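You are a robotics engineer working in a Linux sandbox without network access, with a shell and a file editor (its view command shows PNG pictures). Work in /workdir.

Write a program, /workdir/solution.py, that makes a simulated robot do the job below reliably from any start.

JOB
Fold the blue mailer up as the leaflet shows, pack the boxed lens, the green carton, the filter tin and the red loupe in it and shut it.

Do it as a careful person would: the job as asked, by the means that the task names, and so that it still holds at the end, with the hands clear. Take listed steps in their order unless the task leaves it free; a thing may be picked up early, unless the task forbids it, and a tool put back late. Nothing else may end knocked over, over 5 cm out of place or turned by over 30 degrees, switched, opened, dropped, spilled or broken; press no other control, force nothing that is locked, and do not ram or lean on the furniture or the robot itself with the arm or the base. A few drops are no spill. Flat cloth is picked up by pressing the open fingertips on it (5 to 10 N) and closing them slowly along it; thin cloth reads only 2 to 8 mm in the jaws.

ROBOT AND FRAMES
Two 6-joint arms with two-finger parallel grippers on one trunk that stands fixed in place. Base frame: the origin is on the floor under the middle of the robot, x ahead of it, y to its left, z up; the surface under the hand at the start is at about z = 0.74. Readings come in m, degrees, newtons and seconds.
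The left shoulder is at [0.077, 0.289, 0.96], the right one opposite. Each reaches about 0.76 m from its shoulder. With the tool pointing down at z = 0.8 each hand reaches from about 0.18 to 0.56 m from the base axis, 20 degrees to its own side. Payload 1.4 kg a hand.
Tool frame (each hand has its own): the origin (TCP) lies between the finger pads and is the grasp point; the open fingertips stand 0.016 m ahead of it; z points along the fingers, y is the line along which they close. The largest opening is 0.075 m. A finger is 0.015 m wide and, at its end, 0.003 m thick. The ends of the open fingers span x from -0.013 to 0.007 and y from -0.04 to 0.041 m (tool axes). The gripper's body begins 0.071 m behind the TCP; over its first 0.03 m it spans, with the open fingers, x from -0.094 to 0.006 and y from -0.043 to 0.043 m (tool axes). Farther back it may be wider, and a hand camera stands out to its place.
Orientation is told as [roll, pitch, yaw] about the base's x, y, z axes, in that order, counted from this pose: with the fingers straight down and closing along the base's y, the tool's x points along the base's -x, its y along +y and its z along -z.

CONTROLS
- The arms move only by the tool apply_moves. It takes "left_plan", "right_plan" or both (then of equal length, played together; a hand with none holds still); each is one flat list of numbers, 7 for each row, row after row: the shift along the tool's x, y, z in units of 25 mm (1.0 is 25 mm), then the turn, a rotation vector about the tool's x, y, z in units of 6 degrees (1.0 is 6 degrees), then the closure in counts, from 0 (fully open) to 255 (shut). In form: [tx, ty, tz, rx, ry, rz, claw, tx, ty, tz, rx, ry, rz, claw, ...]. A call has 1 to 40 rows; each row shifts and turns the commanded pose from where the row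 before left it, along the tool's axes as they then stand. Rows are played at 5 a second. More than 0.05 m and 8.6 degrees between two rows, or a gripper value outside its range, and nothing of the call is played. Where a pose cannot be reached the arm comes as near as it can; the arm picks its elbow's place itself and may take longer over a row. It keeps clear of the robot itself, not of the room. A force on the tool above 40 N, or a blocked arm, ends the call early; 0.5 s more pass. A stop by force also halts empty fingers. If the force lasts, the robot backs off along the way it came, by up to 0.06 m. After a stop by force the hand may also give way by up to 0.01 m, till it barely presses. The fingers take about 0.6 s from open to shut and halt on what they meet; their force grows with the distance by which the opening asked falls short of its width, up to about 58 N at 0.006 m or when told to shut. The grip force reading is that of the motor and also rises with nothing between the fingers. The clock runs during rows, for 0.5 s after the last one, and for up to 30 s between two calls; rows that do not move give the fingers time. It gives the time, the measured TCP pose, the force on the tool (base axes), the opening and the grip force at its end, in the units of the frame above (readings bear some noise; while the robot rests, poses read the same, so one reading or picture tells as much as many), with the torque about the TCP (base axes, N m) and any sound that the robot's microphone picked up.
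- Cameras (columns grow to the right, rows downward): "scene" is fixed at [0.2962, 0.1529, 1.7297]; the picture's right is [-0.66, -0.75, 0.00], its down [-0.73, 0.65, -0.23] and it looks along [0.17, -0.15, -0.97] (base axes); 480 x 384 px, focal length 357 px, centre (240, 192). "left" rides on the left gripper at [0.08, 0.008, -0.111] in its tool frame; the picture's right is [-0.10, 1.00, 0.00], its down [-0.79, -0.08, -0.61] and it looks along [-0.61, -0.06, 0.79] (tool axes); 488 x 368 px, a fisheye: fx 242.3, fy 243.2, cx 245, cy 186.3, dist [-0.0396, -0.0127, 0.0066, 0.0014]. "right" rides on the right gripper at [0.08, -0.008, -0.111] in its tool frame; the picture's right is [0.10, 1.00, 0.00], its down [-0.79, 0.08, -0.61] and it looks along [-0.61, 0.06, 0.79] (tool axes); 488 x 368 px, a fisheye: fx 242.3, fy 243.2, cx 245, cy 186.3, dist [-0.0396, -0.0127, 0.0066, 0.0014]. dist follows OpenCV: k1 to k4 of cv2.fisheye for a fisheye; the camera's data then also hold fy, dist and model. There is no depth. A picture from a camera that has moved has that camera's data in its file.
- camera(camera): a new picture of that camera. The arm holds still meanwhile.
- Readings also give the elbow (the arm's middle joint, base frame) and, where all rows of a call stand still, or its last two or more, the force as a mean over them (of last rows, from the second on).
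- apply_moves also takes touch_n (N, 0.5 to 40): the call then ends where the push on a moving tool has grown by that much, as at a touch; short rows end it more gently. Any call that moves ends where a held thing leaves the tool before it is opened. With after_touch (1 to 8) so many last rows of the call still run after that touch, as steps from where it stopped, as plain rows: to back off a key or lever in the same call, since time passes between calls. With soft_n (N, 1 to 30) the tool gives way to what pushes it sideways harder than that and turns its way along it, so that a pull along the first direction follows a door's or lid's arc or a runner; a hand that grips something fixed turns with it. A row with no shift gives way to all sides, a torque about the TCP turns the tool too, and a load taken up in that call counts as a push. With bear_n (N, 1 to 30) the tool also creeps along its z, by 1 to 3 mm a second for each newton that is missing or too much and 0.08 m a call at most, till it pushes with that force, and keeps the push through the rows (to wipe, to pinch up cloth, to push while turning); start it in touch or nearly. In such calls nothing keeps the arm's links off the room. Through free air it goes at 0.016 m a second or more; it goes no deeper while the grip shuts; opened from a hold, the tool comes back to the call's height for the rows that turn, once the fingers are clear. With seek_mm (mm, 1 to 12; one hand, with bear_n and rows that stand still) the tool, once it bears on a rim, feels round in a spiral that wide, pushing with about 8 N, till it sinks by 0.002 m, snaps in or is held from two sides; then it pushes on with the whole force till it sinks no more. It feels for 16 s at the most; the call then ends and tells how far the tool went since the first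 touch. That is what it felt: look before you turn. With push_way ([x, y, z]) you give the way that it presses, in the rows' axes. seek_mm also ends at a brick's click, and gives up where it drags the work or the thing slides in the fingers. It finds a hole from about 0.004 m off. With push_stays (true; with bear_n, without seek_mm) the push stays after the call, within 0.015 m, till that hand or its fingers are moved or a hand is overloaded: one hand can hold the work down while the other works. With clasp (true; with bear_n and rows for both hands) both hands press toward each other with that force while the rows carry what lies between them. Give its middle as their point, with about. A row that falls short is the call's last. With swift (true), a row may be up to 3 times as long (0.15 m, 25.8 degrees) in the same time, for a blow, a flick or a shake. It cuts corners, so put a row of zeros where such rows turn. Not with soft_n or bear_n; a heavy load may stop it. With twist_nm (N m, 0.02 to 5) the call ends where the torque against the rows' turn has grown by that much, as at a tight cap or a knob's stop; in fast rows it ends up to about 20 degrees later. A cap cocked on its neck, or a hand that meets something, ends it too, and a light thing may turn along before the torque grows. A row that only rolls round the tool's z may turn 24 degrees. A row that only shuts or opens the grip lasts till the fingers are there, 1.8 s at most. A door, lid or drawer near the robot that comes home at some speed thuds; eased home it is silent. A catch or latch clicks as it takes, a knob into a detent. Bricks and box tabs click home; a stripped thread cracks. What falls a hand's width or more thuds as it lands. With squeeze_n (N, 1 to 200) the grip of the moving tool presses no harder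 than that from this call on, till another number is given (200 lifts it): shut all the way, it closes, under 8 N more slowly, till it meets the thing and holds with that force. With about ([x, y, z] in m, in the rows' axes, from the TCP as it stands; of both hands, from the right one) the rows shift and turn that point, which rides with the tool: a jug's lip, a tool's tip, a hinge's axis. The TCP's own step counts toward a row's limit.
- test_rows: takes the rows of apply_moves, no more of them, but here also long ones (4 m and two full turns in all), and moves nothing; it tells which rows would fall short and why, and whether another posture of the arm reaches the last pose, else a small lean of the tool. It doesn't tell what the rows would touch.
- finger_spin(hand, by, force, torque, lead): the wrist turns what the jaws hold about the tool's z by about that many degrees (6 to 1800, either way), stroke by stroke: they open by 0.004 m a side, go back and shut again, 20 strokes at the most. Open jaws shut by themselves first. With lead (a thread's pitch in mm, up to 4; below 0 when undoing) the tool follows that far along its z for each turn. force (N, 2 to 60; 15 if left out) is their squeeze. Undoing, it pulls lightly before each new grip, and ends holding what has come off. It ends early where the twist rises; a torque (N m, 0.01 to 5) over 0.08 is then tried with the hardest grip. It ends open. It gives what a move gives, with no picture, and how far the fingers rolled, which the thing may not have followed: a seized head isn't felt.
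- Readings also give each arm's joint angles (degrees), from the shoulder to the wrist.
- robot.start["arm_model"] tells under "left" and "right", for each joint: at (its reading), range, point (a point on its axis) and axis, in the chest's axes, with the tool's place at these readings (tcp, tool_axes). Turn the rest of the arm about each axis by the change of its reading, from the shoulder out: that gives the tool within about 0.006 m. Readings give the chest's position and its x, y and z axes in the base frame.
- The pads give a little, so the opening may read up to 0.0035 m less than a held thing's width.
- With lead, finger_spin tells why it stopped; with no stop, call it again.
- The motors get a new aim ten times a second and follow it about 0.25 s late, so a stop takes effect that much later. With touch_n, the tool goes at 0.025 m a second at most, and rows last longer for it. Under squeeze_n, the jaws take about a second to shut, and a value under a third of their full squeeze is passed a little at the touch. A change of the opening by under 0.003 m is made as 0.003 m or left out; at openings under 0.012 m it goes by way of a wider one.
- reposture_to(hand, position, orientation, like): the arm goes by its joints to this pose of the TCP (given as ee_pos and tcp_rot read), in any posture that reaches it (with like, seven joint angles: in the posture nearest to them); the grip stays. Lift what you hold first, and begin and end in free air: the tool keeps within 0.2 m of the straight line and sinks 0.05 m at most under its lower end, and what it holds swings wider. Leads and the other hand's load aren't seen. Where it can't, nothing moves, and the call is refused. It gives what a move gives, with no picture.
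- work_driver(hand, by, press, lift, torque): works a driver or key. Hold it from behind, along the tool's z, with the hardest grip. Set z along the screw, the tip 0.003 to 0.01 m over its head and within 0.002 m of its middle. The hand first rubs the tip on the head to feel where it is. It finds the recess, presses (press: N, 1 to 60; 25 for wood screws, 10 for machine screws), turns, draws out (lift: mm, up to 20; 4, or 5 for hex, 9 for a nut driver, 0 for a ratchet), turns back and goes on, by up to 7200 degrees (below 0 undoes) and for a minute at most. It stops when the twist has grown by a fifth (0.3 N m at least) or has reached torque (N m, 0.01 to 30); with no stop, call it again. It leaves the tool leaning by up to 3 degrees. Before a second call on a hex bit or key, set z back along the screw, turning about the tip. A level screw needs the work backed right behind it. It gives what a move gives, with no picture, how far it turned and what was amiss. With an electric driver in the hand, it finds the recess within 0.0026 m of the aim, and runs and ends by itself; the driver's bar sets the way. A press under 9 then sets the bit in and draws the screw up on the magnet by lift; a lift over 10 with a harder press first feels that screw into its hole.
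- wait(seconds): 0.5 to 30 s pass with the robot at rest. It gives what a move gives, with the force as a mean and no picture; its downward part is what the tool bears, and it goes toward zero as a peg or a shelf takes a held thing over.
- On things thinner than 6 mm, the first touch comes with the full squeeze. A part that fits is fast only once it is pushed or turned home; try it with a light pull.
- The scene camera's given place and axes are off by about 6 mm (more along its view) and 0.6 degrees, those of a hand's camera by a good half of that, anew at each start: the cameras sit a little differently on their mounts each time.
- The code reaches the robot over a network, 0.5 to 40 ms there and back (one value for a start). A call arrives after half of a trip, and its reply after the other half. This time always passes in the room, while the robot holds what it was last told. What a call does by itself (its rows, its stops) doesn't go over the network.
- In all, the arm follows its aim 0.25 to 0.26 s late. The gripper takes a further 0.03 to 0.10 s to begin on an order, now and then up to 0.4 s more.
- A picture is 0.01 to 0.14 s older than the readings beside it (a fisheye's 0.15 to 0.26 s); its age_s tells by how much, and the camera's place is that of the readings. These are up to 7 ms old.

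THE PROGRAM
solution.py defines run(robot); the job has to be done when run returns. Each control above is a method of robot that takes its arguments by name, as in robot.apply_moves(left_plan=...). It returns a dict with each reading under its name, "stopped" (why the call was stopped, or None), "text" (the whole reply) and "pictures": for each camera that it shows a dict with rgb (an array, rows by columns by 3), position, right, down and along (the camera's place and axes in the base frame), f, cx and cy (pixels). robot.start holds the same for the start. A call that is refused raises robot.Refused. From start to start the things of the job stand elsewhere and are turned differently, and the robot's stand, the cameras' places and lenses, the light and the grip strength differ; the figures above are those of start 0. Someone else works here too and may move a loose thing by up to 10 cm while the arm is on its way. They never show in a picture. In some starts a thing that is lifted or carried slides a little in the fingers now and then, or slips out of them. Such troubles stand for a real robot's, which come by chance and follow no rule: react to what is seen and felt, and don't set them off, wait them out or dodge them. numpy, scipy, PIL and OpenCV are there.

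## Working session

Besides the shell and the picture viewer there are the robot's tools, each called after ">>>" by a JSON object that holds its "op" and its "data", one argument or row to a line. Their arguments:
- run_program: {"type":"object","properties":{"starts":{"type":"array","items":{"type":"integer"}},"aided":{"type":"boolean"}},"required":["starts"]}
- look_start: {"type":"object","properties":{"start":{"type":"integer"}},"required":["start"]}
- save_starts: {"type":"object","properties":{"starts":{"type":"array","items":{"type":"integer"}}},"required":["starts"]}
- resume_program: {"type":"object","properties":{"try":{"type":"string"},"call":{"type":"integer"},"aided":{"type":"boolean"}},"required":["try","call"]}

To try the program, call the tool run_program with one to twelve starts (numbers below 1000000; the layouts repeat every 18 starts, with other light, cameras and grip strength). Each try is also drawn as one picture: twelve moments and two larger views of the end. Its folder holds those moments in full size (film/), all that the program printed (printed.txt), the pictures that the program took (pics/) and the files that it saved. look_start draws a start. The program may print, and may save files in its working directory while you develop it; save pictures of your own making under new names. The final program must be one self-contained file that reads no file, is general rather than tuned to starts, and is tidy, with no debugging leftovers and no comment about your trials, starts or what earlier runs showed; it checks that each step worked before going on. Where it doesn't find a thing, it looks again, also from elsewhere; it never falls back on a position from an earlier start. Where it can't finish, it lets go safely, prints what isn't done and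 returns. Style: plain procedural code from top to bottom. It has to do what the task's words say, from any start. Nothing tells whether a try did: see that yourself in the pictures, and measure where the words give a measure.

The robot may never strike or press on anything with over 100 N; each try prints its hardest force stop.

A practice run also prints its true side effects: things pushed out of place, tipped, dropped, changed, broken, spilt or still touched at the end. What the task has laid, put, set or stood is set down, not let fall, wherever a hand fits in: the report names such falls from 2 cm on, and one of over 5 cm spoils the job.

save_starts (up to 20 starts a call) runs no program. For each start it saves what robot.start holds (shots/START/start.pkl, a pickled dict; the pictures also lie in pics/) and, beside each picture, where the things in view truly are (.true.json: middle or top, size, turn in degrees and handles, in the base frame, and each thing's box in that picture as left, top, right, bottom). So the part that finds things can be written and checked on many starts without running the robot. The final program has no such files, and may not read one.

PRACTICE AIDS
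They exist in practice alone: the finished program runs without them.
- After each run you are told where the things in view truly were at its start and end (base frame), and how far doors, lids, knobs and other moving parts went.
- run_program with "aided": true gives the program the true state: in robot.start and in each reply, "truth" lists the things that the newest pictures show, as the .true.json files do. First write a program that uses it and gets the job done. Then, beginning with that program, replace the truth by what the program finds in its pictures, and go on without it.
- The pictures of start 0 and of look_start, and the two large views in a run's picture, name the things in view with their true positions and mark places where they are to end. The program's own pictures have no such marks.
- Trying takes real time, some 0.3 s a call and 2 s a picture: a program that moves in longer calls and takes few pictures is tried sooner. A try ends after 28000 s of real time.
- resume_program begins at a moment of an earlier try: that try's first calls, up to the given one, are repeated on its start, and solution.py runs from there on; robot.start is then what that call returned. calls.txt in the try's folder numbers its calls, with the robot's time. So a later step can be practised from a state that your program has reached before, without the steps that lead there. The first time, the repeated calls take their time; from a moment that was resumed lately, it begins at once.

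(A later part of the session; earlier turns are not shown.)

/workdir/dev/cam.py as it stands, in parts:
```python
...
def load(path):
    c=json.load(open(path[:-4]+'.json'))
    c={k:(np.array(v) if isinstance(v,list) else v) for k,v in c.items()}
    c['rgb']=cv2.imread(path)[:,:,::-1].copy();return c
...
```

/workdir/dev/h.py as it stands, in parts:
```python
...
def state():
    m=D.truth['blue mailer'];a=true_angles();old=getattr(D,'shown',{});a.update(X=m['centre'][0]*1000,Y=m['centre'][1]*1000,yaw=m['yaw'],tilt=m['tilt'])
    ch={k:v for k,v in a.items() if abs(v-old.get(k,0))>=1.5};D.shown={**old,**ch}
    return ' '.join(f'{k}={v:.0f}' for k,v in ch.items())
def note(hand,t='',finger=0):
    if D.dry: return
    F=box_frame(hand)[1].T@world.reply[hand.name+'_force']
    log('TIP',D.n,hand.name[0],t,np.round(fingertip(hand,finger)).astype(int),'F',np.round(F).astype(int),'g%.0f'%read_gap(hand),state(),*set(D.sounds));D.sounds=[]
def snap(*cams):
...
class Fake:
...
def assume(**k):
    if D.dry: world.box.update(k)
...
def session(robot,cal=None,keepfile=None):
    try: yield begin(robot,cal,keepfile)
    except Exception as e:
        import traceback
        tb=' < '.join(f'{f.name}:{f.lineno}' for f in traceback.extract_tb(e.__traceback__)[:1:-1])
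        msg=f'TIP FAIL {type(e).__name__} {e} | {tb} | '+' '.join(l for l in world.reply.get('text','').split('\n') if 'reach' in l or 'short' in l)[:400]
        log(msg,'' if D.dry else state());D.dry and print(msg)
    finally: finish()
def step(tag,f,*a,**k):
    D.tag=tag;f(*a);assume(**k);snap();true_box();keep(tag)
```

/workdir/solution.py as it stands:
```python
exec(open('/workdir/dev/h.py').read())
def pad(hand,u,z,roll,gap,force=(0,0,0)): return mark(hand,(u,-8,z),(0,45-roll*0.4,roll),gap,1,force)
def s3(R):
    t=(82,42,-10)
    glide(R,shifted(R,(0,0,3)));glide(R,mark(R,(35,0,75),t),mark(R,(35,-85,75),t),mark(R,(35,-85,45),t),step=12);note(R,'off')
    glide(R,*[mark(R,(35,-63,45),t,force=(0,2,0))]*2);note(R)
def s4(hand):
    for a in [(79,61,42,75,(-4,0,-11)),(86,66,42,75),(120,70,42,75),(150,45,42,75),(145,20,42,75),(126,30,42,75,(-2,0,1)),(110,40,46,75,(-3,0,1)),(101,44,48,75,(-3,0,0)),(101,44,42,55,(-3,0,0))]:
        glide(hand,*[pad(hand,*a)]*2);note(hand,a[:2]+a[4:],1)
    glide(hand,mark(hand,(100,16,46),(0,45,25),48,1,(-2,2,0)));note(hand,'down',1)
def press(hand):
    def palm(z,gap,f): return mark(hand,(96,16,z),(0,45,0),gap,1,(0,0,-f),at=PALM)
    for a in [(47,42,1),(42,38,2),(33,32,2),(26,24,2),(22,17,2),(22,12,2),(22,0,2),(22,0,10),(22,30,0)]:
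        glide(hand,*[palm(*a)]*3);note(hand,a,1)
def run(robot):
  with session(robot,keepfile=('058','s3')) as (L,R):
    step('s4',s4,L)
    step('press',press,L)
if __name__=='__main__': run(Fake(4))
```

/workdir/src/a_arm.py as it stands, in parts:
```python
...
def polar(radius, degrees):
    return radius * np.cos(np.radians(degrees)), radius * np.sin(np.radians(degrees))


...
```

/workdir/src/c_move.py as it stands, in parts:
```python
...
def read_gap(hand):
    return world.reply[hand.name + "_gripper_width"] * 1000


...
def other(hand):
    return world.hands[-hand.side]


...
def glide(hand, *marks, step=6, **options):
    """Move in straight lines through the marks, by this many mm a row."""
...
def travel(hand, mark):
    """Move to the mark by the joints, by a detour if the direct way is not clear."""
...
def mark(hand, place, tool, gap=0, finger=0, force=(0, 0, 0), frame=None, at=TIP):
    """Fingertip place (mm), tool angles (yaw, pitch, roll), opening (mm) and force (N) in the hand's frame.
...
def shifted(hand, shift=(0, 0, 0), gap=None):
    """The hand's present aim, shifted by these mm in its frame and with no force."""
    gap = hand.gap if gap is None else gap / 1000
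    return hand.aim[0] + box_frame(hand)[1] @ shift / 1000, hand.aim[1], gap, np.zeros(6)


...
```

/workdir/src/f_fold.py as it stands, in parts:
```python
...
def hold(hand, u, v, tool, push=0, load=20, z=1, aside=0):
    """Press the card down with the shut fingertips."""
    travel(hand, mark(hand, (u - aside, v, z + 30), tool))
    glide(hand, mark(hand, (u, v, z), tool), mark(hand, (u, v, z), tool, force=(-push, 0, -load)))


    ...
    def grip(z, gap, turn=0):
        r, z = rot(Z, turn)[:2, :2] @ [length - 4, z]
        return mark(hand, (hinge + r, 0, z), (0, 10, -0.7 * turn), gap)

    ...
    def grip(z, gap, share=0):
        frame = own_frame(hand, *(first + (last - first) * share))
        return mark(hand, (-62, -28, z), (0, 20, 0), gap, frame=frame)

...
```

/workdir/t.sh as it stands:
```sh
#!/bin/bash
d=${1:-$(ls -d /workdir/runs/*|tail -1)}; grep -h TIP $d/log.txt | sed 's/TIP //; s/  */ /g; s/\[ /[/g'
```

>>> {"op": "resume_program", "data": {
  "try": "058_start4",
  "call": 163,
  "aided": true
}}

```text
start 4: the program ran to its end; ended at 441 s after 22 calls; force stops 0; side effects: mailer left inner is still touched; picture: runs/059_start4/film.png
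truly, at the start (base frame, m): blue mailer middle [0.368, 0.029, 0.741], turned -2.0 degrees; boxed lens middle [0.557, 0.261, 0.753], turned -4.0 degrees; blue mailer inside top [0.368, 0.033, 0.743], turned -2.0 degrees; green carton middle [0.381, 0.359, 0.751], turned -169.0 degrees; filter tin middle [0.271, -0.317, 0.75], turned -48.0 degrees; red loupe middle [0.526, -0.381, 0.754], turned -46.0 degrees; blue mailer lid middle [0.374, 0.204, 0.741], turned to -0.0 degrees (shut 90.0, open 0.0); blue mailer back wall middle [0.371, 0.117, 0.741], turned to -0.0 degrees (shut 90.0, open 0.0); blue mailer left lid wing middle [0.271, 0.209, 0.741], turned to 0.0 degrees (shut 90.0, open 0.0); blue mailer front wall middle [0.364, -0.058, 0.741], turned to 0.0 degrees (shut 90.0, open 0.0); blue mailer left back ear middle [0.255, 0.12, 0.741], turned to 0.0 degrees (shut 90.0, open 0.0); blue mailer tuck flap middle [0.377, 0.286, 0.741], turned to -0.0 degrees (shut 90.0, open 0.0); blue mailer right lid wing middle [0.478, 0.201, 0.741], turned to 0.0 degrees (shut 90.0, open 0.0); blue mailer right back ear middle [0.487, 0.111, 0.741], turned to 0.0 degrees (shut 90.0, open 0.0); blue mailer right front ear middle [0.48, -0.062, 0.741], turned to -0.0 degrees (shut 90.0, open 0.0); blue mailer left front ear middle [0.248, -0.053, 0.741], turned to -0.0 degrees (shut 90.0, open 0.0)
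truly, at the end (base frame, m): blue mailer middle [0.403, -0.108, 0.741], turned -94.0 degrees; boxed lens middle [0.557, 0.261, 0.753], turned -4.0 degrees; blue mailer inside top [0.407, -0.108, 0.743], turned -94.0 degrees; green carton middle [0.381, 0.36, 0.751], turned -169.0 degrees; filter tin middle [0.271, -0.317, 0.75], turned -48.0 degrees; red loupe middle [0.526, -0.381, 0.754], turned -46.0 degrees; blue mailer left inner wall middle [0.415, 0.046, 0.788], turned to 16.3 degrees (shut 90.0, open 0.0); blue mailer left wall top middle [0.414, 0.043, 0.757], turned to 57.5 degrees (shut 90.0, open 0.0); blue mailer left outer wall middle [0.412, 0.014, 0.748], turned to 11.9 degrees (shut 90.0, open 0.0); blue mailer left back ear middle [0.456, -0.012, 0.776], turned to 66.7 degrees (shut 90.0, open 0.0); blue mailer left front ear middle [0.373, -0.012, 0.773], turned to 82.7 degrees (shut 90.0, open 0.0); blue mailer front wall middle [0.34, -0.103, 0.77], turned to 81.6 degrees (shut 90.0, open 0.0); blue mailer left lid wing middle [0.509, -0.013, 0.851], turned to 1.1 degrees (shut 90.0, open 0.0); blue mailer back wall middle [0.471, -0.113, 0.769], turned to 69.9 degrees (shut 90.0, open 0.0); blue mailer right front ear middle [0.358, -0.197, 0.773], turned to 84.0 degrees (shut 90.0, open 0.0); blue mailer lid middle [0.501, -0.116, 0.85], turned to 0.3 degrees (shut 90.0, open 0.0)
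truly, parts that move: blue mailer lid turns from 90 (shut) to 0 (open) degrees: -0 at the start, -0 to 0.4 on the way, 0.3 at the end; blue mailer back wall turns from 90 (shut) to 0 (open) degrees: -0 at the start, -0 to 83.1 on the way, 69.9 at the end; blue mailer left lid wing turns from 90 (shut) to 0 (open) degrees: 0 at the start, 0 to 1.1 on the way, 1.1 at the end; blue mailer front wall turns from 90 (shut) to 0 (open) degrees: 0 at the start, 0 to 91.4 on the way, 81.6 at the end; blue mailer left back ear turns from 90 (shut) to 0 (open) degrees: 0 at the start, 0 to 89.1 on the way, 66.7 at the end; blue mailer tuck flap turns from 90 (shut) to 0 (open) degrees: -0 at the start, -0 to 85.3 on the way, 85.3 at the end; blue mailer right lid wing turns from 90 (shut) to 0 (open) degrees: 0 at the start, 0 to 0 on the way, 0 at the end; blue mailer right back ear turns from 90 (shut) to 0 (open) degrees: 0 at the start, 0 to 86.1 on the way, 85.7 at the end
```

```bash
cd /workdir; ./t.sh
```

```text
165 l (79, 61, (-4, 0, -11)) [74 -5 58] F [-2 3 7] g74 front=91 back=83 tuck=85 fearR=85 bearR=86 fearL=89 bearL=89 outerL=86 topL=83 innerL=31 X=390 yaw=-90
166 l (86, 66) [83 -7 70] F [0 0 0] g75 front=90 outerL=80 topL=67 innerL=18 Y=3 yaw=-88
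167 l (120, 70) [120 -8 73] F [-1 0 -1] g75 fearL=87 bearL=86 outerL=54 topL=52 innerL=15
168 l (150, 45) [151 -8 43] F [0 0 0] g75 outerL=46 topL=48 X=392
169 l (145, 20) [146 -10 17] F [0 0 1] g75 fearL=85 outerL=43
170 l (126, 30, (-2, 0, 1)) [118 -4 39] F [-1 0 -1] g75 front=87 outerL=55 X=395 Y=-2
171 l (110, 40, (-3, 0, 1)) [100 -8 48] F [1 -1 0] g75 front=84 outerL=58 Y=-16 yaw=-85 tilt=2
172 l (101, 44, (-3, 0, 0)) [94 -9 47] F [1 -1 0] g75 fearL=83 Y=-23
173 l (101, 44, (-3, 0, 0)) [91 -8 51] F [-1 1 1] g55 front=82 back=80 outerL=44 X=409 Y=-51 yaw=-92 tilt=0
174 l down [89 29 60] F [1 0 0] g48 
== keep s4 call 175 
176 l (47, 42, 1) [110 19 50] F [2 0 2] g42 bearL=81 outerL=38 topL=60 Y=-78 yaw=-94
177 l (42, 38, 2) [108 17 41] F [1 1 3] g38 bearL=68 outerL=32 topL=52 Y=-87
178 l (33, 32, 2) [103 18 34] F [1 0 3] g31 back=74 bearL=66 outerL=37 topL=62 X=403 Y=-92 yaw=-96 tilt=11
179 l (26, 24, 2) [103 15 23] F [1 0 1] g24 back=69 outerL=14 topL=60 innerL=17 X=411 Y=-103 yaw=-91 tilt=0
180 l (22, 17, 2) [102 15 19] F [0 0 2] g17 outerL=10 topL=62 Y=-106
181 l (22, 12, 2) [103 14 16] F [0 0 1] g12 outerL=8
182 l (22, 0, 2) [99 15 18] F [-1 0 1] g2 innerL=19 X=408
183 l (22, 0, 10) [104 10 11] F [-1 1 2] g2 outerL=2 topL=71 X=403 Y=-104
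184 l (22, 30, 0) [100 15 21] F [0 0 1] g30 outerL=12 topL=58 innerL=16 Y=-108 yaw=-94
== keep press call 185 
```

```bash
cd /workdir; python3 - <<'E'
s=open('solution.py').read()
a=s.index('def s3');b=s.index('def s4')
s=s[:a]+'''def s3(R):
    t=(82,42,-10)
    glide(R,shifted(R,(0,0,3)));glide(R,mark(R,(35,0,75),t),step=12);t=(90,42,0)
    glide(R,mark(R,(45,-63,75),t,40),mark(R,(40,-63,20),t,40),*[mark(R,(40,-59,20),t,0)]*5,mark(R,(40,-59,20),t,0,force=(0,0,-10)),step=12);note(R,'grip')
'''+s[b:]
s=s.replace("'058','s3'","'057','s2'").replace("    step('s4'","    step('s3',s3,R)\n    step('s4'")
open('solution.py','w').write(s)
E
cd /tmp && python3 /workdir/solution.py
```

```text
  near ('s3', 'r', 'tuck') (-4, array([25,  0,  1]))
  near ('s3', 'r', 'front') (-7, array([ 40, -59,  20]))
  near ('s4', 'l', 'tuck') (4, array([51, -8, 86]))
  near ('press', 'l', 'topL') (-3, array([80, 16, 33]))
  near ('press', 'l', 'innerL') (-7, array([84, 16, 26]))
```

>>> {"op": "resume_program", "data": {
  "try": "057_start4",
  "call": 158,
  "aided": true
}}

```text
start 4: the program ran to its end; ended at 441 s after 27 calls; force stops 0; side effects: mailer front is still touched; mailer left side is still touched; mailer left inner is still touched; picture: runs/060_start4/film.png
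truly, at the start (base frame, m): blue mailer middle [0.368, 0.029, 0.741], turned -2.0 degrees; boxed lens middle [0.557, 0.261, 0.753], turned -4.0 degrees; blue mailer inside top [0.368, 0.033, 0.743], turned -2.0 degrees; green carton middle [0.381, 0.359, 0.751], turned -169.0 degrees; filter tin middle [0.271, -0.317, 0.75], turned -48.0 degrees; red loupe middle [0.526, -0.381, 0.754], turned -46.0 degrees; blue mailer lid middle [0.374, 0.204, 0.741], turned to -0.0 degrees (shut 90.0, open 0.0); blue mailer back wall middle [0.371, 0.117, 0.741], turned to -0.0 degrees (shut 90.0, open 0.0); blue mailer left lid wing middle [0.271, 0.209, 0.741], turned to 0.0 degrees (shut 90.0, open 0.0); blue mailer front wall middle [0.364, -0.058, 0.741], turned to 0.0 degrees (shut 90.0, open 0.0); blue mailer left back ear middle [0.255, 0.12, 0.741], turned to 0.0 degrees (shut 90.0, open 0.0); blue mailer tuck flap middle [0.377, 0.286, 0.741], turned to -0.0 degrees (shut 90.0, open 0.0); blue mailer right lid wing middle [0.478, 0.201, 0.741], turned to 0.0 degrees (shut 90.0, open 0.0); blue mailer right back ear middle [0.487, 0.111, 0.741], turned to 0.0 degrees (shut 90.0, open 0.0); blue mailer right front ear middle [0.48, -0.062, 0.741], turned to -0.0 degrees (shut 90.0, open 0.0); blue mailer left front ear middle [0.248, -0.053, 0.741], turned to -0.0 degrees (shut 90.0, open 0.0)
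truly, at the end (base frame, m): blue mailer middle [0.39, 0.002, 0.742], turned -91.0 degrees; boxed lens middle [0.557, 0.261, 0.753], turned -4.0 degrees; blue mailer inside top [0.394, 0.002, 0.743], turned -91.0 degrees; green carton middle [0.381, 0.36, 0.751], turned -169.0 degrees; filter tin middle [0.271, -0.317, 0.75], turned -48.0 degrees; red loupe middle [0.526, -0.381, 0.754], turned -46.0 degrees; blue mailer left inner wall middle [0.391, 0.077, 0.775], turned to 73.9 degrees (shut 90.0, open 0.0); blue mailer left outer wall middle [0.391, 0.096, 0.771], turned to 88.4 degrees (shut 90.0, open 0.0); blue mailer left wall top middle [0.391, 0.093, 0.8], turned to 80.5 degrees (shut 90.0, open 0.0); blue mailer left back ear middle [0.427, 0.091, 0.772], turned to 89.3 degrees (shut 90.0, open 0.0); blue mailer left front ear middle [0.358, 0.092, 0.769], turned to 89.5 degrees (shut 90.0, open 0.0); blue mailer front wall middle [0.331, 0.002, 0.77], turned to 90.4 degrees (shut 90.0, open 0.0); blue mailer right front ear middle [0.356, -0.09, 0.769], turned to 84.6 degrees (shut 90.0, open 0.0); blue mailer back wall middle [0.452, 0.001, 0.771], turned to 83.2 degrees (shut 90.0, open 0.0); blue mailer right outer wall middle [0.388, -0.121, 0.742], turned to 0.1 degrees (shut 90.0, open 0.0); blue mailer right back ear middle [0.425, -0.09, 0.772], turned to 86.0 degrees (shut 90.0, open 0.0)
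truly, parts that move: blue mailer lid turns from 90 (shut) to 0 (open) degrees: -0 at the start, -0 to 0.1 on the way, 0.1 at the end; blue mailer back wall turns from 90 (shut) to 0 (open) degrees: -0 at the start, -0 to 84.4 on the way, 83.2 at the end; blue mailer left lid wing turns from 90 (shut) to 0 (open) degrees: 0 at the start, 0 to 1.1 on the way, 1.1 at the end; blue mailer front wall turns from 90 (shut) to 0 (open) degrees: 0 at the start, 0 to 90.4 on the way, 90.4 at the end; blue mailer left back ear turns from 90 (shut) to 0 (open) degrees: 0 at the start, 0 to 90.2 on the way, 89.3 at the end; blue mailer tuck flap turns from 90 (shut) to 0 (open) degrees: -0 at the start, -0 to -0 on the way, -0 at the end; blue mailer right lid wing turns from 90 (shut) to 0 (open) degrees: 0 at the start, 0 to 0 on the way, 0 at the end; blue mailer right back ear turns from 90 (shut) to 0 (open) degrees: 0 at the start, 0 to 86.1 on the way, 86 at the end
```

```bash
cd /workdir; ./t.sh
```

```text
162 r grip [40 -61 17] F [2 -1 13] g2 front=90 back=83 tuck=85 fearR=85 bearR=86 fearL=89 bearL=89 outerL=87 topL=84 innerL=27 X=388 Y=2 yaw=-90
== keep s3 call 163 
164 l (79, 61, (-4, 0, -11)) [74 -4 57] F [-2 3 5] g74 innerL=30
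165 l (86, 66) [85 -5 69] F [0 0 1] g75 bearL=87 outerL=78 topL=69 innerL=19
166 l (120, 70) [121 -6 73] F [0 1 -1] g75 fearL=87 bearL=86 outerL=53 topL=50 innerL=14
167 l (150, 45) [151 -10 43] F [0 1 0] g75 outerL=51 topL=48
168 l (145, 20) [145 -9 19] F [0 0 1] g75 outerL=44
169 l (126, 30, (-2, 0, 1)) [118 -7 36] F [1 1 -2] g75 outerL=57
170 l (110, 40, (-3, 0, 1)) [104 -8 45] F [0 0 -2] g75 fearL=89 bearL=87 outerL=78
171 l (101, 44, (-3, 0, 0)) [97 -8 46] F [1 -1 1] g75 bearL=89 outerL=87
172 l (101, 44, (-3, 0, 0)) [95 -7 49] F [2 1 -1] g55 outerL=90
173 l down [95 23 54] F [2 -1 1] g48 topL=58 innerL=16
== keep s4 call 174 
175 l (47, 42, 1) [95 27 57] F [0 -2 3] g42 topL=71 innerL=29
176 l (42, 38, 2) [97 28 53] F [1 -1 4] g38 topL=78
177 l (33, 32, 2) [97 28 47] F [0 -3 5] g32 topL=87 innerL=35
179 l (26, 24, 2) [97 30 42] F [1 0 7] g23 topL=91 innerL=54 X=390
180 l (22, 17, 2) [97 30 41] F [1 -4 12] g16 back=84 innerL=72
181 l (22, 12, 2) [97 30 41] F [2 -4 12] g15 topL=88 innerL=75
182 l (22, 0, 2) [98 31 42] F [3 -4 10] g13 topL=82 innerL=84
183 l (22, 0, 10) [98 32 41] F [2 -5 15] g13 innerL=86
184 l (22, 30, 0) [98 17 22] F [2 1 0] g30 outerL=88 innerL=74
== keep press call 185 
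```

```bash
cd /workdir; cat > solution.py <<'E'
exec(open('/workdir/dev/h.py').read())
def press(hand):
    def palm(z,gap,f): return mark(hand,(96,14,z),(0,45,0),gap,1,(0,0,-f),at=PALM)
    for a in [(18,28,0),(18,22,0),(18,16,0),(18,10,0),(18,0,0),(18,0,10),(18,30,0),(70,30,0)]:
        glide(hand,*[palm(*a)]*3);note(hand,a,1)
def run(robot):
  with session(robot,keepfile=('060','press')) as (L,R):
    step('press',press,L)
if __name__=='__main__': run(Fake(4))
E
cd /tmp && python3 /workdir/solution.py
```

```text
  near ('press', 'l', 'outerL') (-3, array([82, 14, 18]))
  near ('press', 'l', 'innerL') (-7, array([92, 14, 18]))
  near ('press', 'l', 'topL') (-9, array([96, 14, 18]))
```

>>> {"op": "resume_program", "data": {
  "try": "060_start4",
  "call": 185,
  "aided": true
}}

```text
start 4: the program ran to its end; ended at 455 s after 11 calls; force stops 0; side effects: mailer front is still touched; mailer left inner is still touched; picture: runs/061_start4/film.png
truly, at the start (base frame, m): blue mailer middle [0.368, 0.029, 0.741], turned -2.0 degrees; boxed lens middle [0.557, 0.261, 0.753], turned -4.0 degrees; blue mailer inside top [0.368, 0.033, 0.743], turned -2.0 degrees; green carton middle [0.381, 0.359, 0.751], turned -169.0 degrees; filter tin middle [0.271, -0.317, 0.75], turned -48.0 degrees; red loupe middle [0.526, -0.381, 0.754], turned -46.0 degrees; blue mailer lid middle [0.374, 0.204, 0.741], turned to -0.0 degrees (shut 90.0, open 0.0); blue mailer back wall middle [0.371, 0.117, 0.741], turned to -0.0 degrees (shut 90.0, open 0.0); blue mailer left lid wing middle [0.271, 0.209, 0.741], turned to 0.0 degrees (shut 90.0, open 0.0); blue mailer front wall middle [0.364, -0.058, 0.741], turned to 0.0 degrees (shut 90.0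, open 0.0); blue mailer left back ear middle [0.255, 0.12, 0.741], turned to 0.0 degrees (shut 90.0, open 0.0); blue mailer tuck flap middle [0.377, 0.286, 0.741], turned to -0.0 degrees (shut 90.0, open 0.0); blue mailer right lid wing middle [0.478, 0.201, 0.741], turned to 0.0 degrees (shut 90.0, open 0.0); blue mailer right back ear middle [0.487, 0.111, 0.741], turned to 0.0 degrees (shut 90.0, open 0.0); blue mailer right front ear middle [0.48, -0.062, 0.741], turned to -0.0 degrees (shut 90.0, open 0.0); blue mailer left front ear middle [0.248, -0.053, 0.741], turned to -0.0 degrees (shut 90.0, open 0.0)
truly, at the end (base frame, m): blue mailer middle [0.391, 0.003, 0.742], turned -91.0 degrees; boxed lens middle [0.557, 0.261, 0.753], turned -4.0 degrees; blue mailer inside top [0.395, 0.003, 0.744], turned -91.0 degrees; green carton middle [0.381, 0.36, 0.751], turned -169.0 degrees; filter tin middle [0.271, -0.317, 0.75], turned -48.0 degrees; red loupe middle [0.526, -0.381, 0.754], turned -46.0 degrees; blue mailer left inner wall middle [0.392, 0.095, 0.803], turned to 62.5 degrees (shut 90.0, open 0.0); blue mailer left wall top middle [0.392, 0.124, 0.797], turned to 50.6 degrees (shut 90.0, open 0.0); blue mailer front wall middle [0.332, 0.004, 0.771], turned to 89.7 degrees (shut 90.0, open 0.0); blue mailer right front ear middle [0.357, -0.089, 0.77], turned to 84.6 degrees (shut 90.0, open 0.0); blue mailer left back ear middle [0.43, 0.095, 0.774], turned to 85.6 degrees (shut 90.0, open 0.0); blue mailer left outer wall middle [0.392, 0.111, 0.768], turned to 60.0 degrees (shut 90.0, open 0.0); blue mailer left front ear middle [0.359, 0.095, 0.771], turned to 87.4 degrees (shut 90.0, open 0.0); blue mailer left lid wing middle [0.471, 0.105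, 0.858], turned to 1.1 degrees (shut 90.0, open 0.0); blue mailer right outer wall middle [0.389, -0.119, 0.742], turned to 0.8 degrees (shut 90.0, open 0.0); blue mailer right back ear middle [0.428, -0.089, 0.773], turned to 86.0 degrees (shut 90.0, open 0.0)
truly, parts that move: blue mailer lid turns from 90 (shut) to 0 (open) degrees: -0 at the start, -6.1 to 0.1 on the way, -6.1 at the end; blue mailer back wall turns from 90 (shut) to 0 (open) degrees: -0 at the start, -0 to 84.4 on the way, 83 at the end; blue mailer left lid wing turns from 90 (shut) to 0 (open) degrees: 0 at the start, 0 to 1.1 on the way, 1.1 at the end; blue mailer front wall turns from 90 (shut) to 0 (open) degrees: 0 at the start, 0 to 90.5 on the way, 89.7 at the end; blue mailer left back ear turns from 90 (shut) to 0 (open) degrees: 0 at the start, 0 to 91.2 on the way, 85.6 at the end; blue mailer tuck flap turns from 90 (shut) to 0 (open) degrees: -0 at the start, -0 to -0 on the way, -0 at the end; blue mailer right lid wing turns from 90 (shut) to 0 (open) degrees: 0 at the start, 0 to 0 on the way, 0 at the end; blue mailer right back ear turns from 90 (shut) to 0 (open) degrees: 0 at the start, 0 to 86.1 on the way, 86 at the end
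```

```bash
cd /workdir; ./t.sh
```

```text
187 l (18, 28, 0) [95 17 22] F [-1 1 3] g27 front=90 back=83 tuck=85 fearR=85 bearR=86 fearL=90 bearL=91 outerL=90 topL=81 innerL=76 X=390 Y=2 yaw=-91
188 l (18, 22, 0) [96 17 21] F [0 0 1] g21 topL=83 innerL=82
189 l (18, 16, 0) [95 18 21] F [-1 1 0] g16 topL=76 innerL=94
191 l (18, 10, 0) [95 14 19] F [0 -2 1] g11 topL=70 innerL=108
192 l (18, 0, 0) [95 16 21] F [-2 1 0] g8 topL=68 innerL=112
193 l (18, 0, 10) [96 18 21] F [-3 2 7] g9 
194 l (18, 30, 0) [97 10 14] F [1 -1 1] g30 bearL=89 topL=70 innerL=89
195 l (70, 30, 0) [98 12 70] F [-1 0 0] g30 fearL=87 bearL=86 outerL=60 topL=51 innerL=62
== keep press call 196 
```

```bash
cd /workdir; cat > solution.py <<'E'
exec(open('/workdir/dev/h.py').read())
def press(hand):
    def palm(z,gap,f): return mark(hand,(96,14,z),(0,45,0),gap,1,(0,0,-f),at=PALM)
    for a in [(22,28,0),(22,0,0),(22,0,0)]:
        glide(hand,*[palm(*a)]*3);note(hand,a,1)
    for sq,a in [(20,(20,0,10)),(12,(16,0,20)),(12,(8,0,25)),(8,(6,0,28)),(5,(6,0,28)),(12,(6,0,28))]:
        glide(hand,*[palm(*a)]*6,squeeze_n=sq);note(hand,(sq,a,round(world.reply['left_grip_force'])),1)
    for a in [(12,20,0),(18,30,0),(70,30,0)]:
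        glide(hand,*[palm(*a)]*3,squeeze_n=200);note(hand,a,1)
def run(robot):
  with session(robot,keepfile=('060','press')) as (L,R):
    step('press',press,L)
if __name__=='__main__': run(Fake(4))
E
cd /tmp && python3 /workdir/solution.py
```

```text
  near ('press', 'l', 'outerL') (-3, array([82, 14, 22]))
  near ('press', 'l', 'innerL') (-9, array([96, 14,  6]))
  near ('press', 'l', 'topL') (-9, array([96, 14, 19]))
```

>>> {"op": "resume_program", "data": {
  "try": "060_start4",
  "call": 185,
  "aided": true
}}

```text
start 4: the program ran to its end; ended at 466 s after 14 calls; force stops 0; side effects: mailer front is still touched; mailer flap is still touched; picture: runs/062_start4/film.png
truly, at the start (base frame, m): blue mailer middle [0.368, 0.029, 0.741], turned -2.0 degrees; boxed lens middle [0.557, 0.261, 0.753], turned -4.0 degrees; blue mailer inside top [0.368, 0.033, 0.743], turned -2.0 degrees; green carton middle [0.381, 0.359, 0.751], turned -169.0 degrees; filter tin middle [0.271, -0.317, 0.75], turned -48.0 degrees; red loupe middle [0.526, -0.381, 0.754], turned -46.0 degrees; blue mailer lid middle [0.374, 0.204, 0.741], turned to -0.0 degrees (shut 90.0, open 0.0); blue mailer back wall middle [0.371, 0.117, 0.741], turned to -0.0 degrees (shut 90.0, open 0.0); blue mailer left lid wing middle [0.271, 0.209, 0.741], turned to 0.0 degrees (shut 90.0, open 0.0); blue mailer front wall middle [0.364, -0.058, 0.741], turned to 0.0 degrees (shut 90.0, open 0.0); blue mailer left back ear middle [0.255, 0.12, 0.741], turned to 0.0 degrees (shut 90.0, open 0.0); blue mailer tuck flap middle [0.377, 0.286, 0.741], turned to -0.0 degrees (shut 90.0, open 0.0); blue mailer right lid wing middle [0.478, 0.201, 0.741], turned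 to 0.0 degrees (shut 90.0, open 0.0); blue mailer right back ear middle [0.487, 0.111, 0.741], turned to 0.0 degrees (shut 90.0, open 0.0); blue mailer right front ear middle [0.48, -0.062, 0.741], turned to -0.0 degrees (shut 90.0, open 0.0); blue mailer left front ear middle [0.248, -0.053, 0.741], turned to -0.0 degrees (shut 90.0, open 0.0)
truly, at the end (base frame, m): blue mailer middle [0.39, 0.003, 0.742], turned -91.0 degrees; boxed lens middle [0.557, 0.261, 0.753], turned -4.0 degrees; blue mailer inside top [0.394, 0.002, 0.743], turned -91.0 degrees; green carton middle [0.381, 0.36, 0.751], turned -169.0 degrees; filter tin middle [0.271, -0.317, 0.75], turned -48.0 degrees; red loupe middle [0.526, -0.381, 0.754], turned -46.0 degrees; blue mailer left wall top middle [0.391, 0.093, 0.8], turned to 82.2 degrees (shut 90.0, open 0.0); blue mailer left inner wall middle [0.391, 0.089, 0.772], turned to 97.0 degrees (shut 90.0, open 0.0); blue mailer front wall middle [0.331, 0.003, 0.77], turned to 90.1 degrees (shut 90.0, open 0.0); blue mailer right front ear middle [0.356, -0.089, 0.769], turned to 84.6 degrees (shut 90.0, open 0.0); blue mailer left outer wall middle [0.391, 0.096, 0.771], turned to 89.6 degrees (shut 90.0, open 0.0); blue mailer left back ear middle [0.425, 0.092, 0.77], turned to 89.5 degrees (shut 90.0, open 0.0); blue mailer left front ear middle [0.358, 0.093, 0.769], turned to 89.5 degrees (shut 90.0, open 0.0); blue mailer left lid wing middle [0.456, 0.105, 0.858], turned to 1.1 degrees (shut 90.0, open 0.0); blue mailer right outer wall middle [0.389, -0.12, 0.742], turned to 0.1 degrees (shut 90.0, open 0.0); blue mailer right back ear middle [0.423, -0.09, 0.77], turned to 86.0 degrees (shut 90.0, open 0.0)
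truly, parts that move: blue mailer lid turns from 90 (shut) to 0 (open) degrees: -0 at the start, -0 to -0 on the way, -0 at the end; blue mailer back wall turns from 90 (shut) to 0 (open) degrees: -0 at the start, -0 to 87.9 on the way, 87.9 at the end; blue mailer left lid wing turns from 90 (shut) to 0 (open) degrees: 0 at the start, 0 to 1.1 on the way, 1.1 at the end; blue mailer front wall turns from 90 (shut) to 0 (open) degrees: 0 at the start, 0 to 90.8 on the way, 90.1 at the end; blue mailer left back ear turns from 90 (shut) to 0 (open) degrees: 0 at the start, 0 to 89.9 on the way, 89.5 at the end; blue mailer tuck flap turns from 90 (shut) to 0 (open) degrees: -0 at the start, -0 to -0 on the way, -0 at the end; blue mailer right lid wing turns from 90 (shut) to 0 (open) degrees: 0 at the start, 0 to 0 on the way, 0 at the end; blue mailer right back ear turns from 90 (shut) to 0 (open) degrees: 0 at the start, 0 to 86 on the way, 86 at the end
```

```bash
cd /workdir; ./t.sh
```

```text
187 l (22, 28, 0) [95 16 23] F [-1 2 0] g27 front=91 back=83 tuck=85 fearR=85 bearR=86 fearL=90 bearL=90 outerL=89 topL=81 innerL=76 X=389 Y=2 yaw=-90
188 l (22, 0, 0) [96 16 23] F [-3 1 -1] g9 topL=68 innerL=112
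189 l (22, 0, 0) [96 16 23] F [-3 1 0] g9 
190 l (20, (20, 0, 10), 39) [98 17 23] F [0 -2 13] g9 
191 l (12, (16, 0, 20), 39) [100 17 21] F [0 -7 24] g9 
192 l (12, (8, 0, 25), 38) [103 16 17] F [1 -11 32] g9 topL=70 innerL=110
193 l (8, (6, 0, 28), 38) [103 17 17] F [2 -12 34] g9 topL=72
194 l (5, (6, 0, 28), 39) [104 17 17] F [2 -12 33] g9 innerL=108
195 l (12, (6, 0, 28), 38) [103 18 17] F [2 -12 34] g9 
196 l (12, 20, 0) [97 13 11] F [0 0 -1] g20 back=88 topL=82 innerL=97 heard: click, click click, click
197 l (18, 30, 0) [97 12 17] F [0 -1 -2] g30 
198 l (70, 30, 0) [99 10 66] F [1 -1 -1] g30 
== keep press call 199 
```

```bash
cd /workdir
cat > solution.py <<'E'
exec(open('/workdir/dev/h.py').read())
def right_walls(hand):
    t=(0,0,50)
    travel(hand,mark(hand,(165,125,120),t))
    glide(hand,mark(hand,(116,125,120),t),mark(hand,(116,57,120),t),mark(hand,(116,95,120),t),mark(hand,(165,95,120),t),step=8)
    t=(50,42,0);assume(back=84)
    travel(hand,mark(hand,(75,-100,90),t))
    glide(hand,mark(hand,(70,-95,40),t),mark(hand,(70,-62,40),t,force=(0,2,0)),mark(hand,(70,-90,40),t),mark(hand,(80,-95,90),t),step=8);note(hand,'front');assume(front=82)
def crack2(hand, hinge, length, v=0):
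    def pad(r, z, push=0, lift=0):
        return mark(hand, (hinge + r, v, z), (0, 0, 12), 57, 1, (-push, 0, lift))
    travel(hand, pad(length + 9, 90))
    glide(hand, pad(length + 9, 15), step=20)
    path = [pad(length + 9, 0), pad(length + 5, 0, 0, -2)] + [pad(length - 2, 0, push, -2) for push in (3, 5, 8, 13)]
    for angle, push, lift in ((7, 13, 1.4), (13, 13, 2), (22, 13, 1.4), (36, 13, -1.5), (42, 10, -2)):
        r, z = polar(length - 2, angle)
        path.append(pad(r, z + 2, push, lift))
    glide(hand, *path, step=4)
    note(hand, 'crack', 1)
    glide(hand, pad(r + 3, z, 2), pad(length + 25, z + 5), step=8);note(hand,'rest',1)
    glide(hand, pad(length + 25, 80), step=20)
def tip(hand,u,v,z,roll,gap,force=(0,0,0)): return mark(hand,(u,v,z),(0,45-roll*0.4,roll),gap,-1,force)
def s1(hand):
    hold(other(hand), 25, 0, (82, 42, -10), push=5)
    right_walls(hand)
    crack2(hand,155,60)
    glide(hand,tip(hand,232,-8,50,42,0),tip(hand,230,-8,2,42,0),tip(hand,203,-8,3,42,0),step=8);note(hand,'under',-1)
    for r,a,f in [(108,12,1),(106,25,2),(100,38,2),(90,52,2),(80,66,3),(73,80,3),(73,88,3)]:
        c,s=polar(1,a);glide(hand,tip(hand,93+r*c+2*s,-8,r*s,42,0,(-f*s,0,f*c)));note(hand,(r,a),-1)
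def s2(hand):
    for a in [(92,-6,73,40,0,(-8,0,-2)),(88,-4,73,36,10,(-10,0,-4)),(82,0,69,32,18,(-8,0,-8)),(77,4,60,26,25,(-3,0,-8)),(74,8,65,26,26,(-2,0,0)),(58,14,66,22,42,(-2,0,0)),(55,16,52,8,42,(-1,0,-2)),(58,16,40,0,38,(0,0,-2)),(64,16,31,0,32,(0,0,-2)),(72,16,24,0,24,(0,0,-2)),(79,16,20,0,17,(0,0,-2))]:
        glide(hand,tip(hand,*a));note(hand,a,-1)
def s3(hand):
    def palm(z,gap,f): return mark(hand,(92,14,z),(0,45,0),gap,0,(0,0,-f),at=PALM)
    for a in [(20,0,2),(20,0,2),(8,0,26),(8,6,26),(8,9,26),(8,12,26),(8,15,26),(12,20,0),(18,30,0),(70,30,0)]:
        glide(hand,*[palm(*a)]*2);note(hand,a,1)
def run(robot):
  with session(robot,keepfile=('042','earsR')) as (L,R):
    step('s1',s1,L)
    step('s2',s2,L)
    step('s3',s3,L)
if __name__=='__main__': run(Fake(4))
E
cd /tmp && python3 /workdir/solution.py
```

```text
  near ('s1', 'l', 'wingL') (-6, array([116,  95, 120]))
  near ('s1', 'l', 'front') (2, array([ 70, -69,  40]))
  near ('s2', 'l', 'tuck') (-5, array([76, 16, 51]))
  near ('s2', 'l', 'bearL') (0, array([88, 16, 20]))
  near ('s3', 'l', 'bearL') (-2, array([92, 14, 15]))
  near ('s3', 'l', 'fearL') (-6, array([92, 14,  8]))
  near ('s3', 'l', 'tuck') (4, array([92, 14, 70]))
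```

>>> {"op": "resume_program", "data": {
  "try": "042_start4",
  "call": 131,
  "aided": true
}}

```text
start 4: the program ran to its end; ended at 404 s after 27 calls; force stops 1, the hardest at 40 N; side effects: mailer is still touched; mailer left inner is still touched; picture: runs/063_start4/film.png
truly, at the start (base frame, m): blue mailer middle [0.368, 0.029, 0.741], turned -2.0 degrees; boxed lens middle [0.557, 0.261, 0.753], turned -4.0 degrees; blue mailer inside top [0.368, 0.033, 0.743], turned -2.0 degrees; green carton middle [0.381, 0.359, 0.751], turned -169.0 degrees; filter tin middle [0.271, -0.317, 0.75], turned -48.0 degrees; red loupe middle [0.526, -0.381, 0.754], turned -46.0 degrees; blue mailer lid middle [0.374, 0.204, 0.741], turned to -0.0 degrees (shut 90.0, open 0.0); blue mailer back wall middle [0.371, 0.117, 0.741], turned to -0.0 degrees (shut 90.0, open 0.0); blue mailer left lid wing middle [0.271, 0.209, 0.741], turned to 0.0 degrees (shut 90.0, open 0.0); blue mailer front wall middle [0.364, -0.058, 0.741], turned to 0.0 degrees (shut 90.0, open 0.0); blue mailer left back ear middle [0.255, 0.12, 0.741], turned to 0.0 degrees (shut 90.0, open 0.0); blue mailer tuck flap middle [0.377, 0.286, 0.741], turned to -0.0 degrees (shut 90.0, open 0.0); blue mailer right lid wing middle [0.478, 0.201, 0.741], turned to 0.0 degrees (shut 90.0, open 0.0); blue mailer right back ear middle [0.487, 0.111, 0.741], turned to 0.0 degrees (shut 90.0, open 0.0); blue mailer right front ear middle [0.48, -0.062, 0.741], turned to -0.0 degrees (shut 90.0, open 0.0); blue mailer left front ear middle [0.248, -0.053, 0.741], turned to -0.0 degrees (shut 90.0, open 0.0)
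truly, at the end (base frame, m): blue mailer middle [0.39, 0.001, 0.741], turned -90.0 degrees; boxed lens middle [0.557, 0.261, 0.753], turned -4.0 degrees; blue mailer inside top [0.394, 0.001, 0.743], turned -90.0 degrees; green carton middle [0.381, 0.36, 0.751], turned -169.0 degrees; filter tin middle [0.271, -0.317, 0.75], turned -48.0 degrees; red loupe middle [0.526, -0.381, 0.754], turned -46.0 degrees; blue mailer left inner wall middle [0.39, 0.067, 0.806], turned to 27.3 degrees (shut 90.0, open 0.0); blue mailer left wall top middle [0.39, 0.098, 0.801], turned to 63.0 degrees (shut 90.0, open 0.0); blue mailer left back ear middle [0.428, 0.092, 0.773], turned to 88.0 degrees (shut 90.0, open 0.0); blue mailer front wall middle [0.326, 0.001, 0.77], turned to 80.9 degrees (shut 90.0, open 0.0); blue mailer left outer wall middle [0.39, 0.098, 0.771], turned to 83.5 degrees (shut 90.0, open 0.0); blue mailer right front ear middle [0.352, -0.091, 0.773], turned to 84.6 degrees (shut 90.0, open 0.0); blue mailer back wall middle [0.454, 0.001, 0.77], turned to 80.0 degrees (shut 90.0, open 0.0); blue mailer right back ear middle [0.428, -0.091, 0.773], turned to 86.1 degrees (shut 90.0, open 0.0); blue mailer left lid wing middle [0.469, 0.104, 0.856], turned to 0.9 degrees (shut 90.0, open 0.0); blue mailer left front ear middle [0.352, 0.092, 0.773], turned to 88.1 degrees (shut 90.0, open 0.0)
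truly, parts that move: blue mailer lid turns from 90 (shut) to 0 (open) degrees: -0 at the start, -0 to 0.1 on the way, 0.1 at the end; blue mailer back wall turns from 90 (shut) to 0 (open) degrees: -0 at the start, -0 to 83.7 on the way, 80 at the end; blue mailer left lid wing turns from 90 (shut) to 0 (open) degrees: 0 at the start, 0 to 1 on the way, 0.9 at the end; blue mailer front wall turns from 90 (shut) to 0 (open) degrees: 0 at the start, 0 to 82 on the way, 80.9 at the end; blue mailer left back ear turns from 90 (shut) to 0 (open) degrees: 0 at the start, 0 to 123.2 on the way, 88 at the end; blue mailer tuck flap turns from 90 (shut) to 0 (open) degrees: -0 at the start, -0 to -0 on the way, -0 at the end; blue mailer right lid wing turns from 90 (shut) to 0 (open) degrees: 0 at the start, 0 to 0.9 on the way, 0.9 at the end; blue mailer right back ear turns from 90 (shut) to 0 (open) degrees: 0 at the start, 0 to 86.1 on the way, 86.1 at the end
```

```bash
cd /workdir; ./t.sh
```

```text
138 l front [80 -94 90] F [0 0 -1] g0 front=82 back=84 tuck=85 fearR=85 bearR=86 fearL=83 bearL=86 X=390 yaw=-90
141 l crack [192 -2 46] F [8 -1 3] g57 topL=12 innerL=38
142 l rest [237 -2 43] F [-1 1 0] g57 topL=-0 innerL=15
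144 l under [207 -7 1] F [2 0 0] g0 
145 l (108, 12) [201 -8 23] F [1 0 0] g0 outerL=5 topL=4 innerL=22
146 l (106, 25) [187 -8 47] F [0 0 -1] g0 outerL=14 topL=8 innerL=27
147 l (100, 38) [172 -8 63] F [2 0 0] g0 outerL=24 topL=10 innerL=31
148 l (90, 52) [147 -7 76] F [2 0 0] g0 outerL=42
149 l (80, 66) [120 -8 83] F [1 0 0] g0 outerL=65 topL=7 innerL=24
150 l (73, 80) [100 -8 78] F [1 -1 0] g0 fearL=88 bearL=88 outerL=82 topL=5 innerL=22
151 l (73, 88) [90 -7 79] F [2 -1 0] g0 fearL=89 outerL=89
== keep s1 call 152 
153 l (92, -6, 73, 40, 0, (-8, 0, -2)) [82 -8 78] F [4 1 0] g0 fearL=102 bearL=106 outerL=92 topL=12 innerL=28
154 l (88, -4, 73, 36, 10, (-10, 0, -4)) [72 -9 78] F [6 0 2] g10 fearL=110 bearL=123 topL=20 innerL=32
155 l (82, 0, 69, 32, 18, (-8, 0, -8)) [61 -8 77] F [2 -1 7] g18 fearL=107 bearL=116 topL=53
156 l (77, 4, 60, 26, 25, (-3, 0, -8)) [53 -7 72] F [3 -7 15] g25 fearL=99 bearL=102 topL=72 innerL=39
157 l (74, 8, 65, 26, 26, (-2, 0, 0)) [53 7 78] F [0 -1 2] g25 fearL=88 bearL=89 outerL=85 topL=67 innerL=29
FAIL Trouble the left arm was stopped: stopped in row 2 (right hand): the force on the tool passed its limit at 40 N (the readings are from after the stop); the commanded pose is now the measured one | send:86 < send:82 < glide:99 < s2:32 < step:129 | back=80 outerL=84 topL=63 innerL=27
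```

```bash
cd /workdir; tail -4 runs/063_start4/calls.txt | cut -c1-600; python3 - <<'E'
import pickle
for p in pickle.load(open('/workdir/runs/063_start4/pics.pkl','rb')): print(p['n'],p['reply']['right_force'],p['reply']['left_force'])
E
ls runs/063_start4/film | tail -3
```

```text
155 400.6 s apply_moves
156 401.6 s apply_moves
157 402.7 s apply_moves
158 403.6 s apply_moves
152 [-1.9, -6.5, 23.5] [-1.0, 1.8, -0.2]
09_397s.png
10_404s.png
11_404s.png
```

View /workdir/runs/063_start4/film.png

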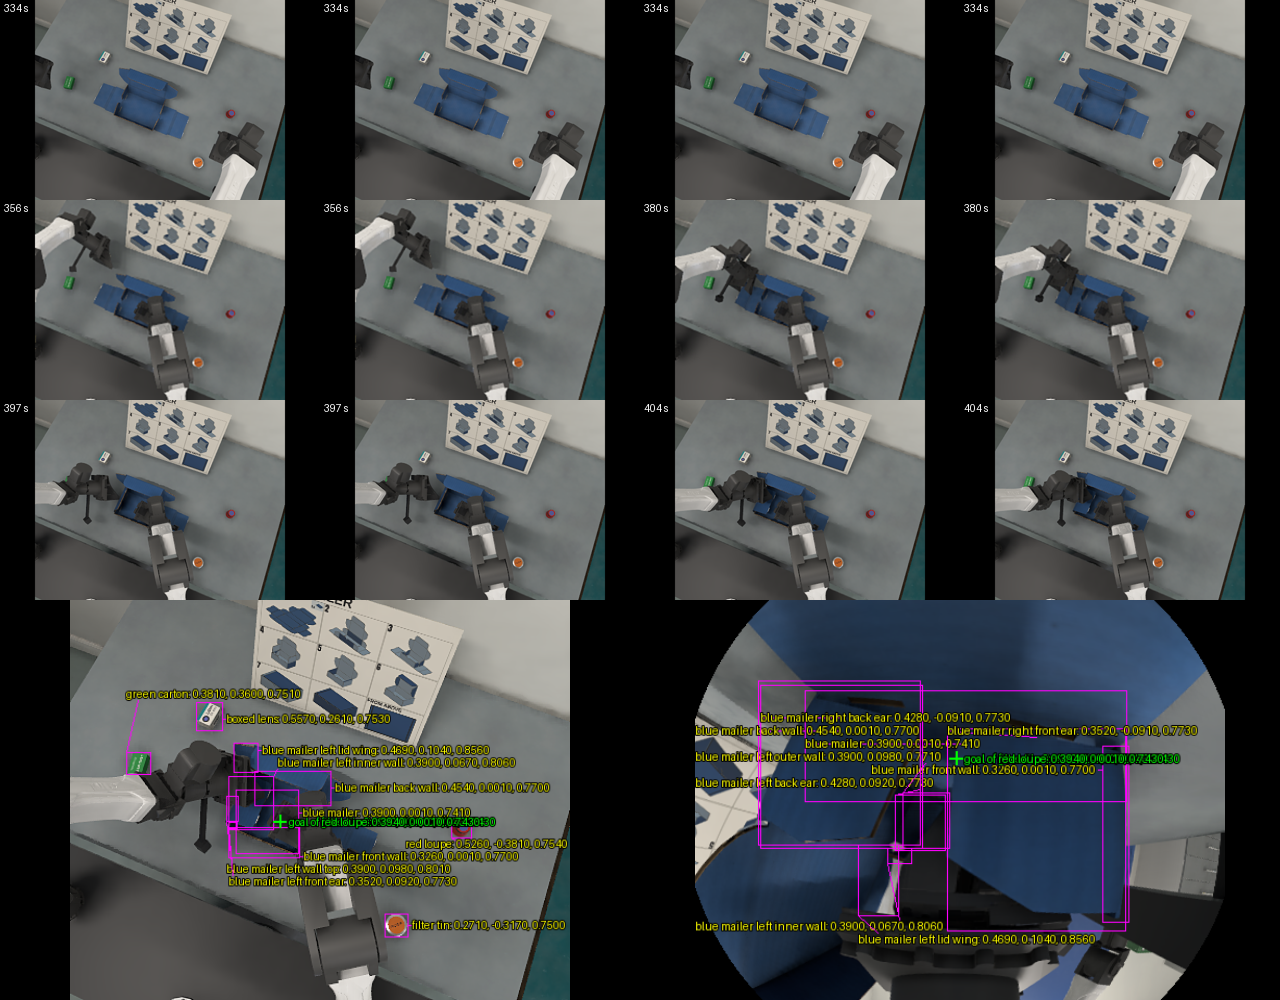

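```bash
cd /workdir; cp solution.py dev/side_t.py; python3 - <<'E'
s=open('dev/h.py').read()
s=s.replace("'g%.0f'%read_gap(hand),state()","'g%.0f'%read_gap(hand),'o%.0f'%np.linalg.norm(world.reply[other(hand).name+'_force']),state()")
open('dev/h.py','w').write(s)
E
cat > solution.py <<'E'
exec(open('/workdir/dev/h.py').read())
def press(hand):
    def palm(z,gap,f): return mark(hand,(92,16,z),(0,45,0),gap,0,(0,0,-f),at=PALM)
    def p1(z,gap,f): return mark(hand,(96,16,z),(0,45,0),gap,1,(0,0,-f),at=PALM)
    for a in [(50,42,1),(42,38,2),(33,32,2),(26,24,2),(22,17,2)]:
        glide(hand,p1(*a));note(hand,a,1)
    for a in [(20,0,2),(20,0,2),(8,0,26),(8,5,26),(8,8,26),(8,11,26),(8,14,26),(12,20,0),(18,30,0),(70,30,0)]:
        glide(hand,*[palm(*a)]*3);note(hand,a,1)
def run(robot):
  with session(robot,keepfile=('053','roll')) as (L,R):
    step('press',press,L)
if __name__=='__main__': run(Fake(4))
E
cd /tmp && python3 /workdir/solution.py
```

```text
  near ('press', 'l', 'innerL') (-11, array([92, 16, 11]))
```

>>> {"op": "resume_program", "data": {
  "try": "053_start4",
  "call": 171,
  "aided": true
}}

```text
start 4: the program ran to its end; ended at 438 s after 9 calls; force stops 1, the hardest at 42 N; side effects: mailer left side is still touched; mailer left inner is still touched; picture: runs/064_start4/film.png
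truly, at the start (base frame, m): blue mailer middle [0.368, 0.029, 0.741], turned -2.0 degrees; boxed lens middle [0.557, 0.261, 0.753], turned -4.0 degrees; blue mailer inside top [0.368, 0.033, 0.743], turned -2.0 degrees; green carton middle [0.381, 0.359, 0.751], turned -169.0 degrees; filter tin middle [0.271, -0.317, 0.75], turned -48.0 degrees; red loupe middle [0.526, -0.381, 0.754], turned -46.0 degrees; blue mailer lid middle [0.374, 0.204, 0.741], turned to -0.0 degrees (shut 90.0, open 0.0); blue mailer back wall middle [0.371, 0.117, 0.741], turned to -0.0 degrees (shut 90.0, open 0.0); blue mailer left lid wing middle [0.271, 0.209, 0.741], turned to 0.0 degrees (shut 90.0, open 0.0); blue mailer front wall middle [0.364, -0.058, 0.741], turned to 0.0 degrees (shut 90.0, open 0.0); blue mailer left back ear middle [0.255, 0.12, 0.741], turned to 0.0 degrees (shut 90.0, open 0.0); blue mailer tuck flap middle [0.377, 0.286, 0.741], turned to -0.0 degrees (shut 90.0, open 0.0); blue mailer right lid wing middle [0.478, 0.201, 0.741], turned to 0.0 degrees (shut 90.0, open 0.0); blue mailer right back ear middle [0.487, 0.111, 0.741], turned to 0.0 degrees (shut 90.0, open 0.0); blue mailer right front ear middle [0.48, -0.062, 0.741], turned to -0.0 degrees (shut 90.0, open 0.0); blue mailer left front ear middle [0.248, -0.053, 0.741], turned to -0.0 degrees (shut 90.0, open 0.0)
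truly, at the end (base frame, m): blue mailer middle [0.391, 0.001, 0.742], turned -90.0 degrees; boxed lens middle [0.557, 0.261, 0.753], turned -4.0 degrees; green carton middle [0.381, 0.36, 0.751], turned -169.0 degrees; filter tin middle [0.271, -0.317, 0.75], turned -48.0 degrees; red loupe middle [0.526, -0.381, 0.754], turned -46.0 degrees; blue mailer left inner wall middle [0.391, 0.088, 0.775], turned to 121.6 degrees (shut 90.0, open 0.0); blue mailer left outer wall middle [0.391, 0.094, 0.771], turned to 90.5 degrees (shut 90.0, open 0.0); blue mailer left wall top middle [0.391, 0.091, 0.801], turned to 57.9 degrees (shut 90.0, open 0.0); blue mailer left back ear middle [0.428, 0.091, 0.773], turned to 90.0 degrees (shut 90.0, open 0.0); blue mailer left front ear middle [0.354, 0.091, 0.773], turned to 90.0 degrees (shut 90.0, open 0.0); blue mailer front wall middle [0.328, 0.001, 0.77], turned to 81.7 degrees (shut 90.0, open 0.0); blue mailer back wall middle [0.454, 0.001, 0.77], turned to 81.7 degrees (shut 90.0, open 0.0); blue mailer right front ear middle [0.354, -0.091, 0.773], turned to 84.6 degrees (shut 90.0, open 0.0); blue mailer right back ear middle [0.428, -0.091, 0.773], turned to 86.1 degrees (shut 90.0, open 0.0); blue mailer right outer wall middle [0.391, -0.121, 0.742], turned to 0.1 degrees (shut 90.0, open 0.0); blue mailer left lid wing middle [0.467, 0.104, 0.857], turned to 0.9 degrees (shut 90.0, open 0.0)
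truly, parts that move: blue mailer lid turns from 90 (shut) to 0 (open) degrees: -0 at the start, -0 to -0 on the way, -0 at the end; blue mailer back wall turns from 90 (shut) to 0 (open) degrees: -0 at the start, -0 to 83 on the way, 81.7 at the end; blue mailer left lid wing turns from 90 (shut) to 0 (open) degrees: 0 at the start, 0 to 0.9 on the way, 0.9 at the end; blue mailer front wall turns from 90 (shut) to 0 (open) degrees: 0 at the start, 0 to 81.7 on the way, 81.7 at the end; blue mailer left back ear turns from 90 (shut) to 0 (open) degrees: 0 at the start, 0 to 90 on the way, 90 at the end; blue mailer tuck flap turns from 90 (shut) to 0 (open) degrees: -0 at the start, -0 to -0 on the way, -0 at the end; blue mailer right lid wing turns from 90 (shut) to 0 (open) degrees: 0 at the start, 0 to 0 on the way, 0 at the end; blue mailer right back ear turns from 90 (shut) to 0 (open) degrees: 0 at the start, 0 to 86.1 on the way, 86.1 at the end
```

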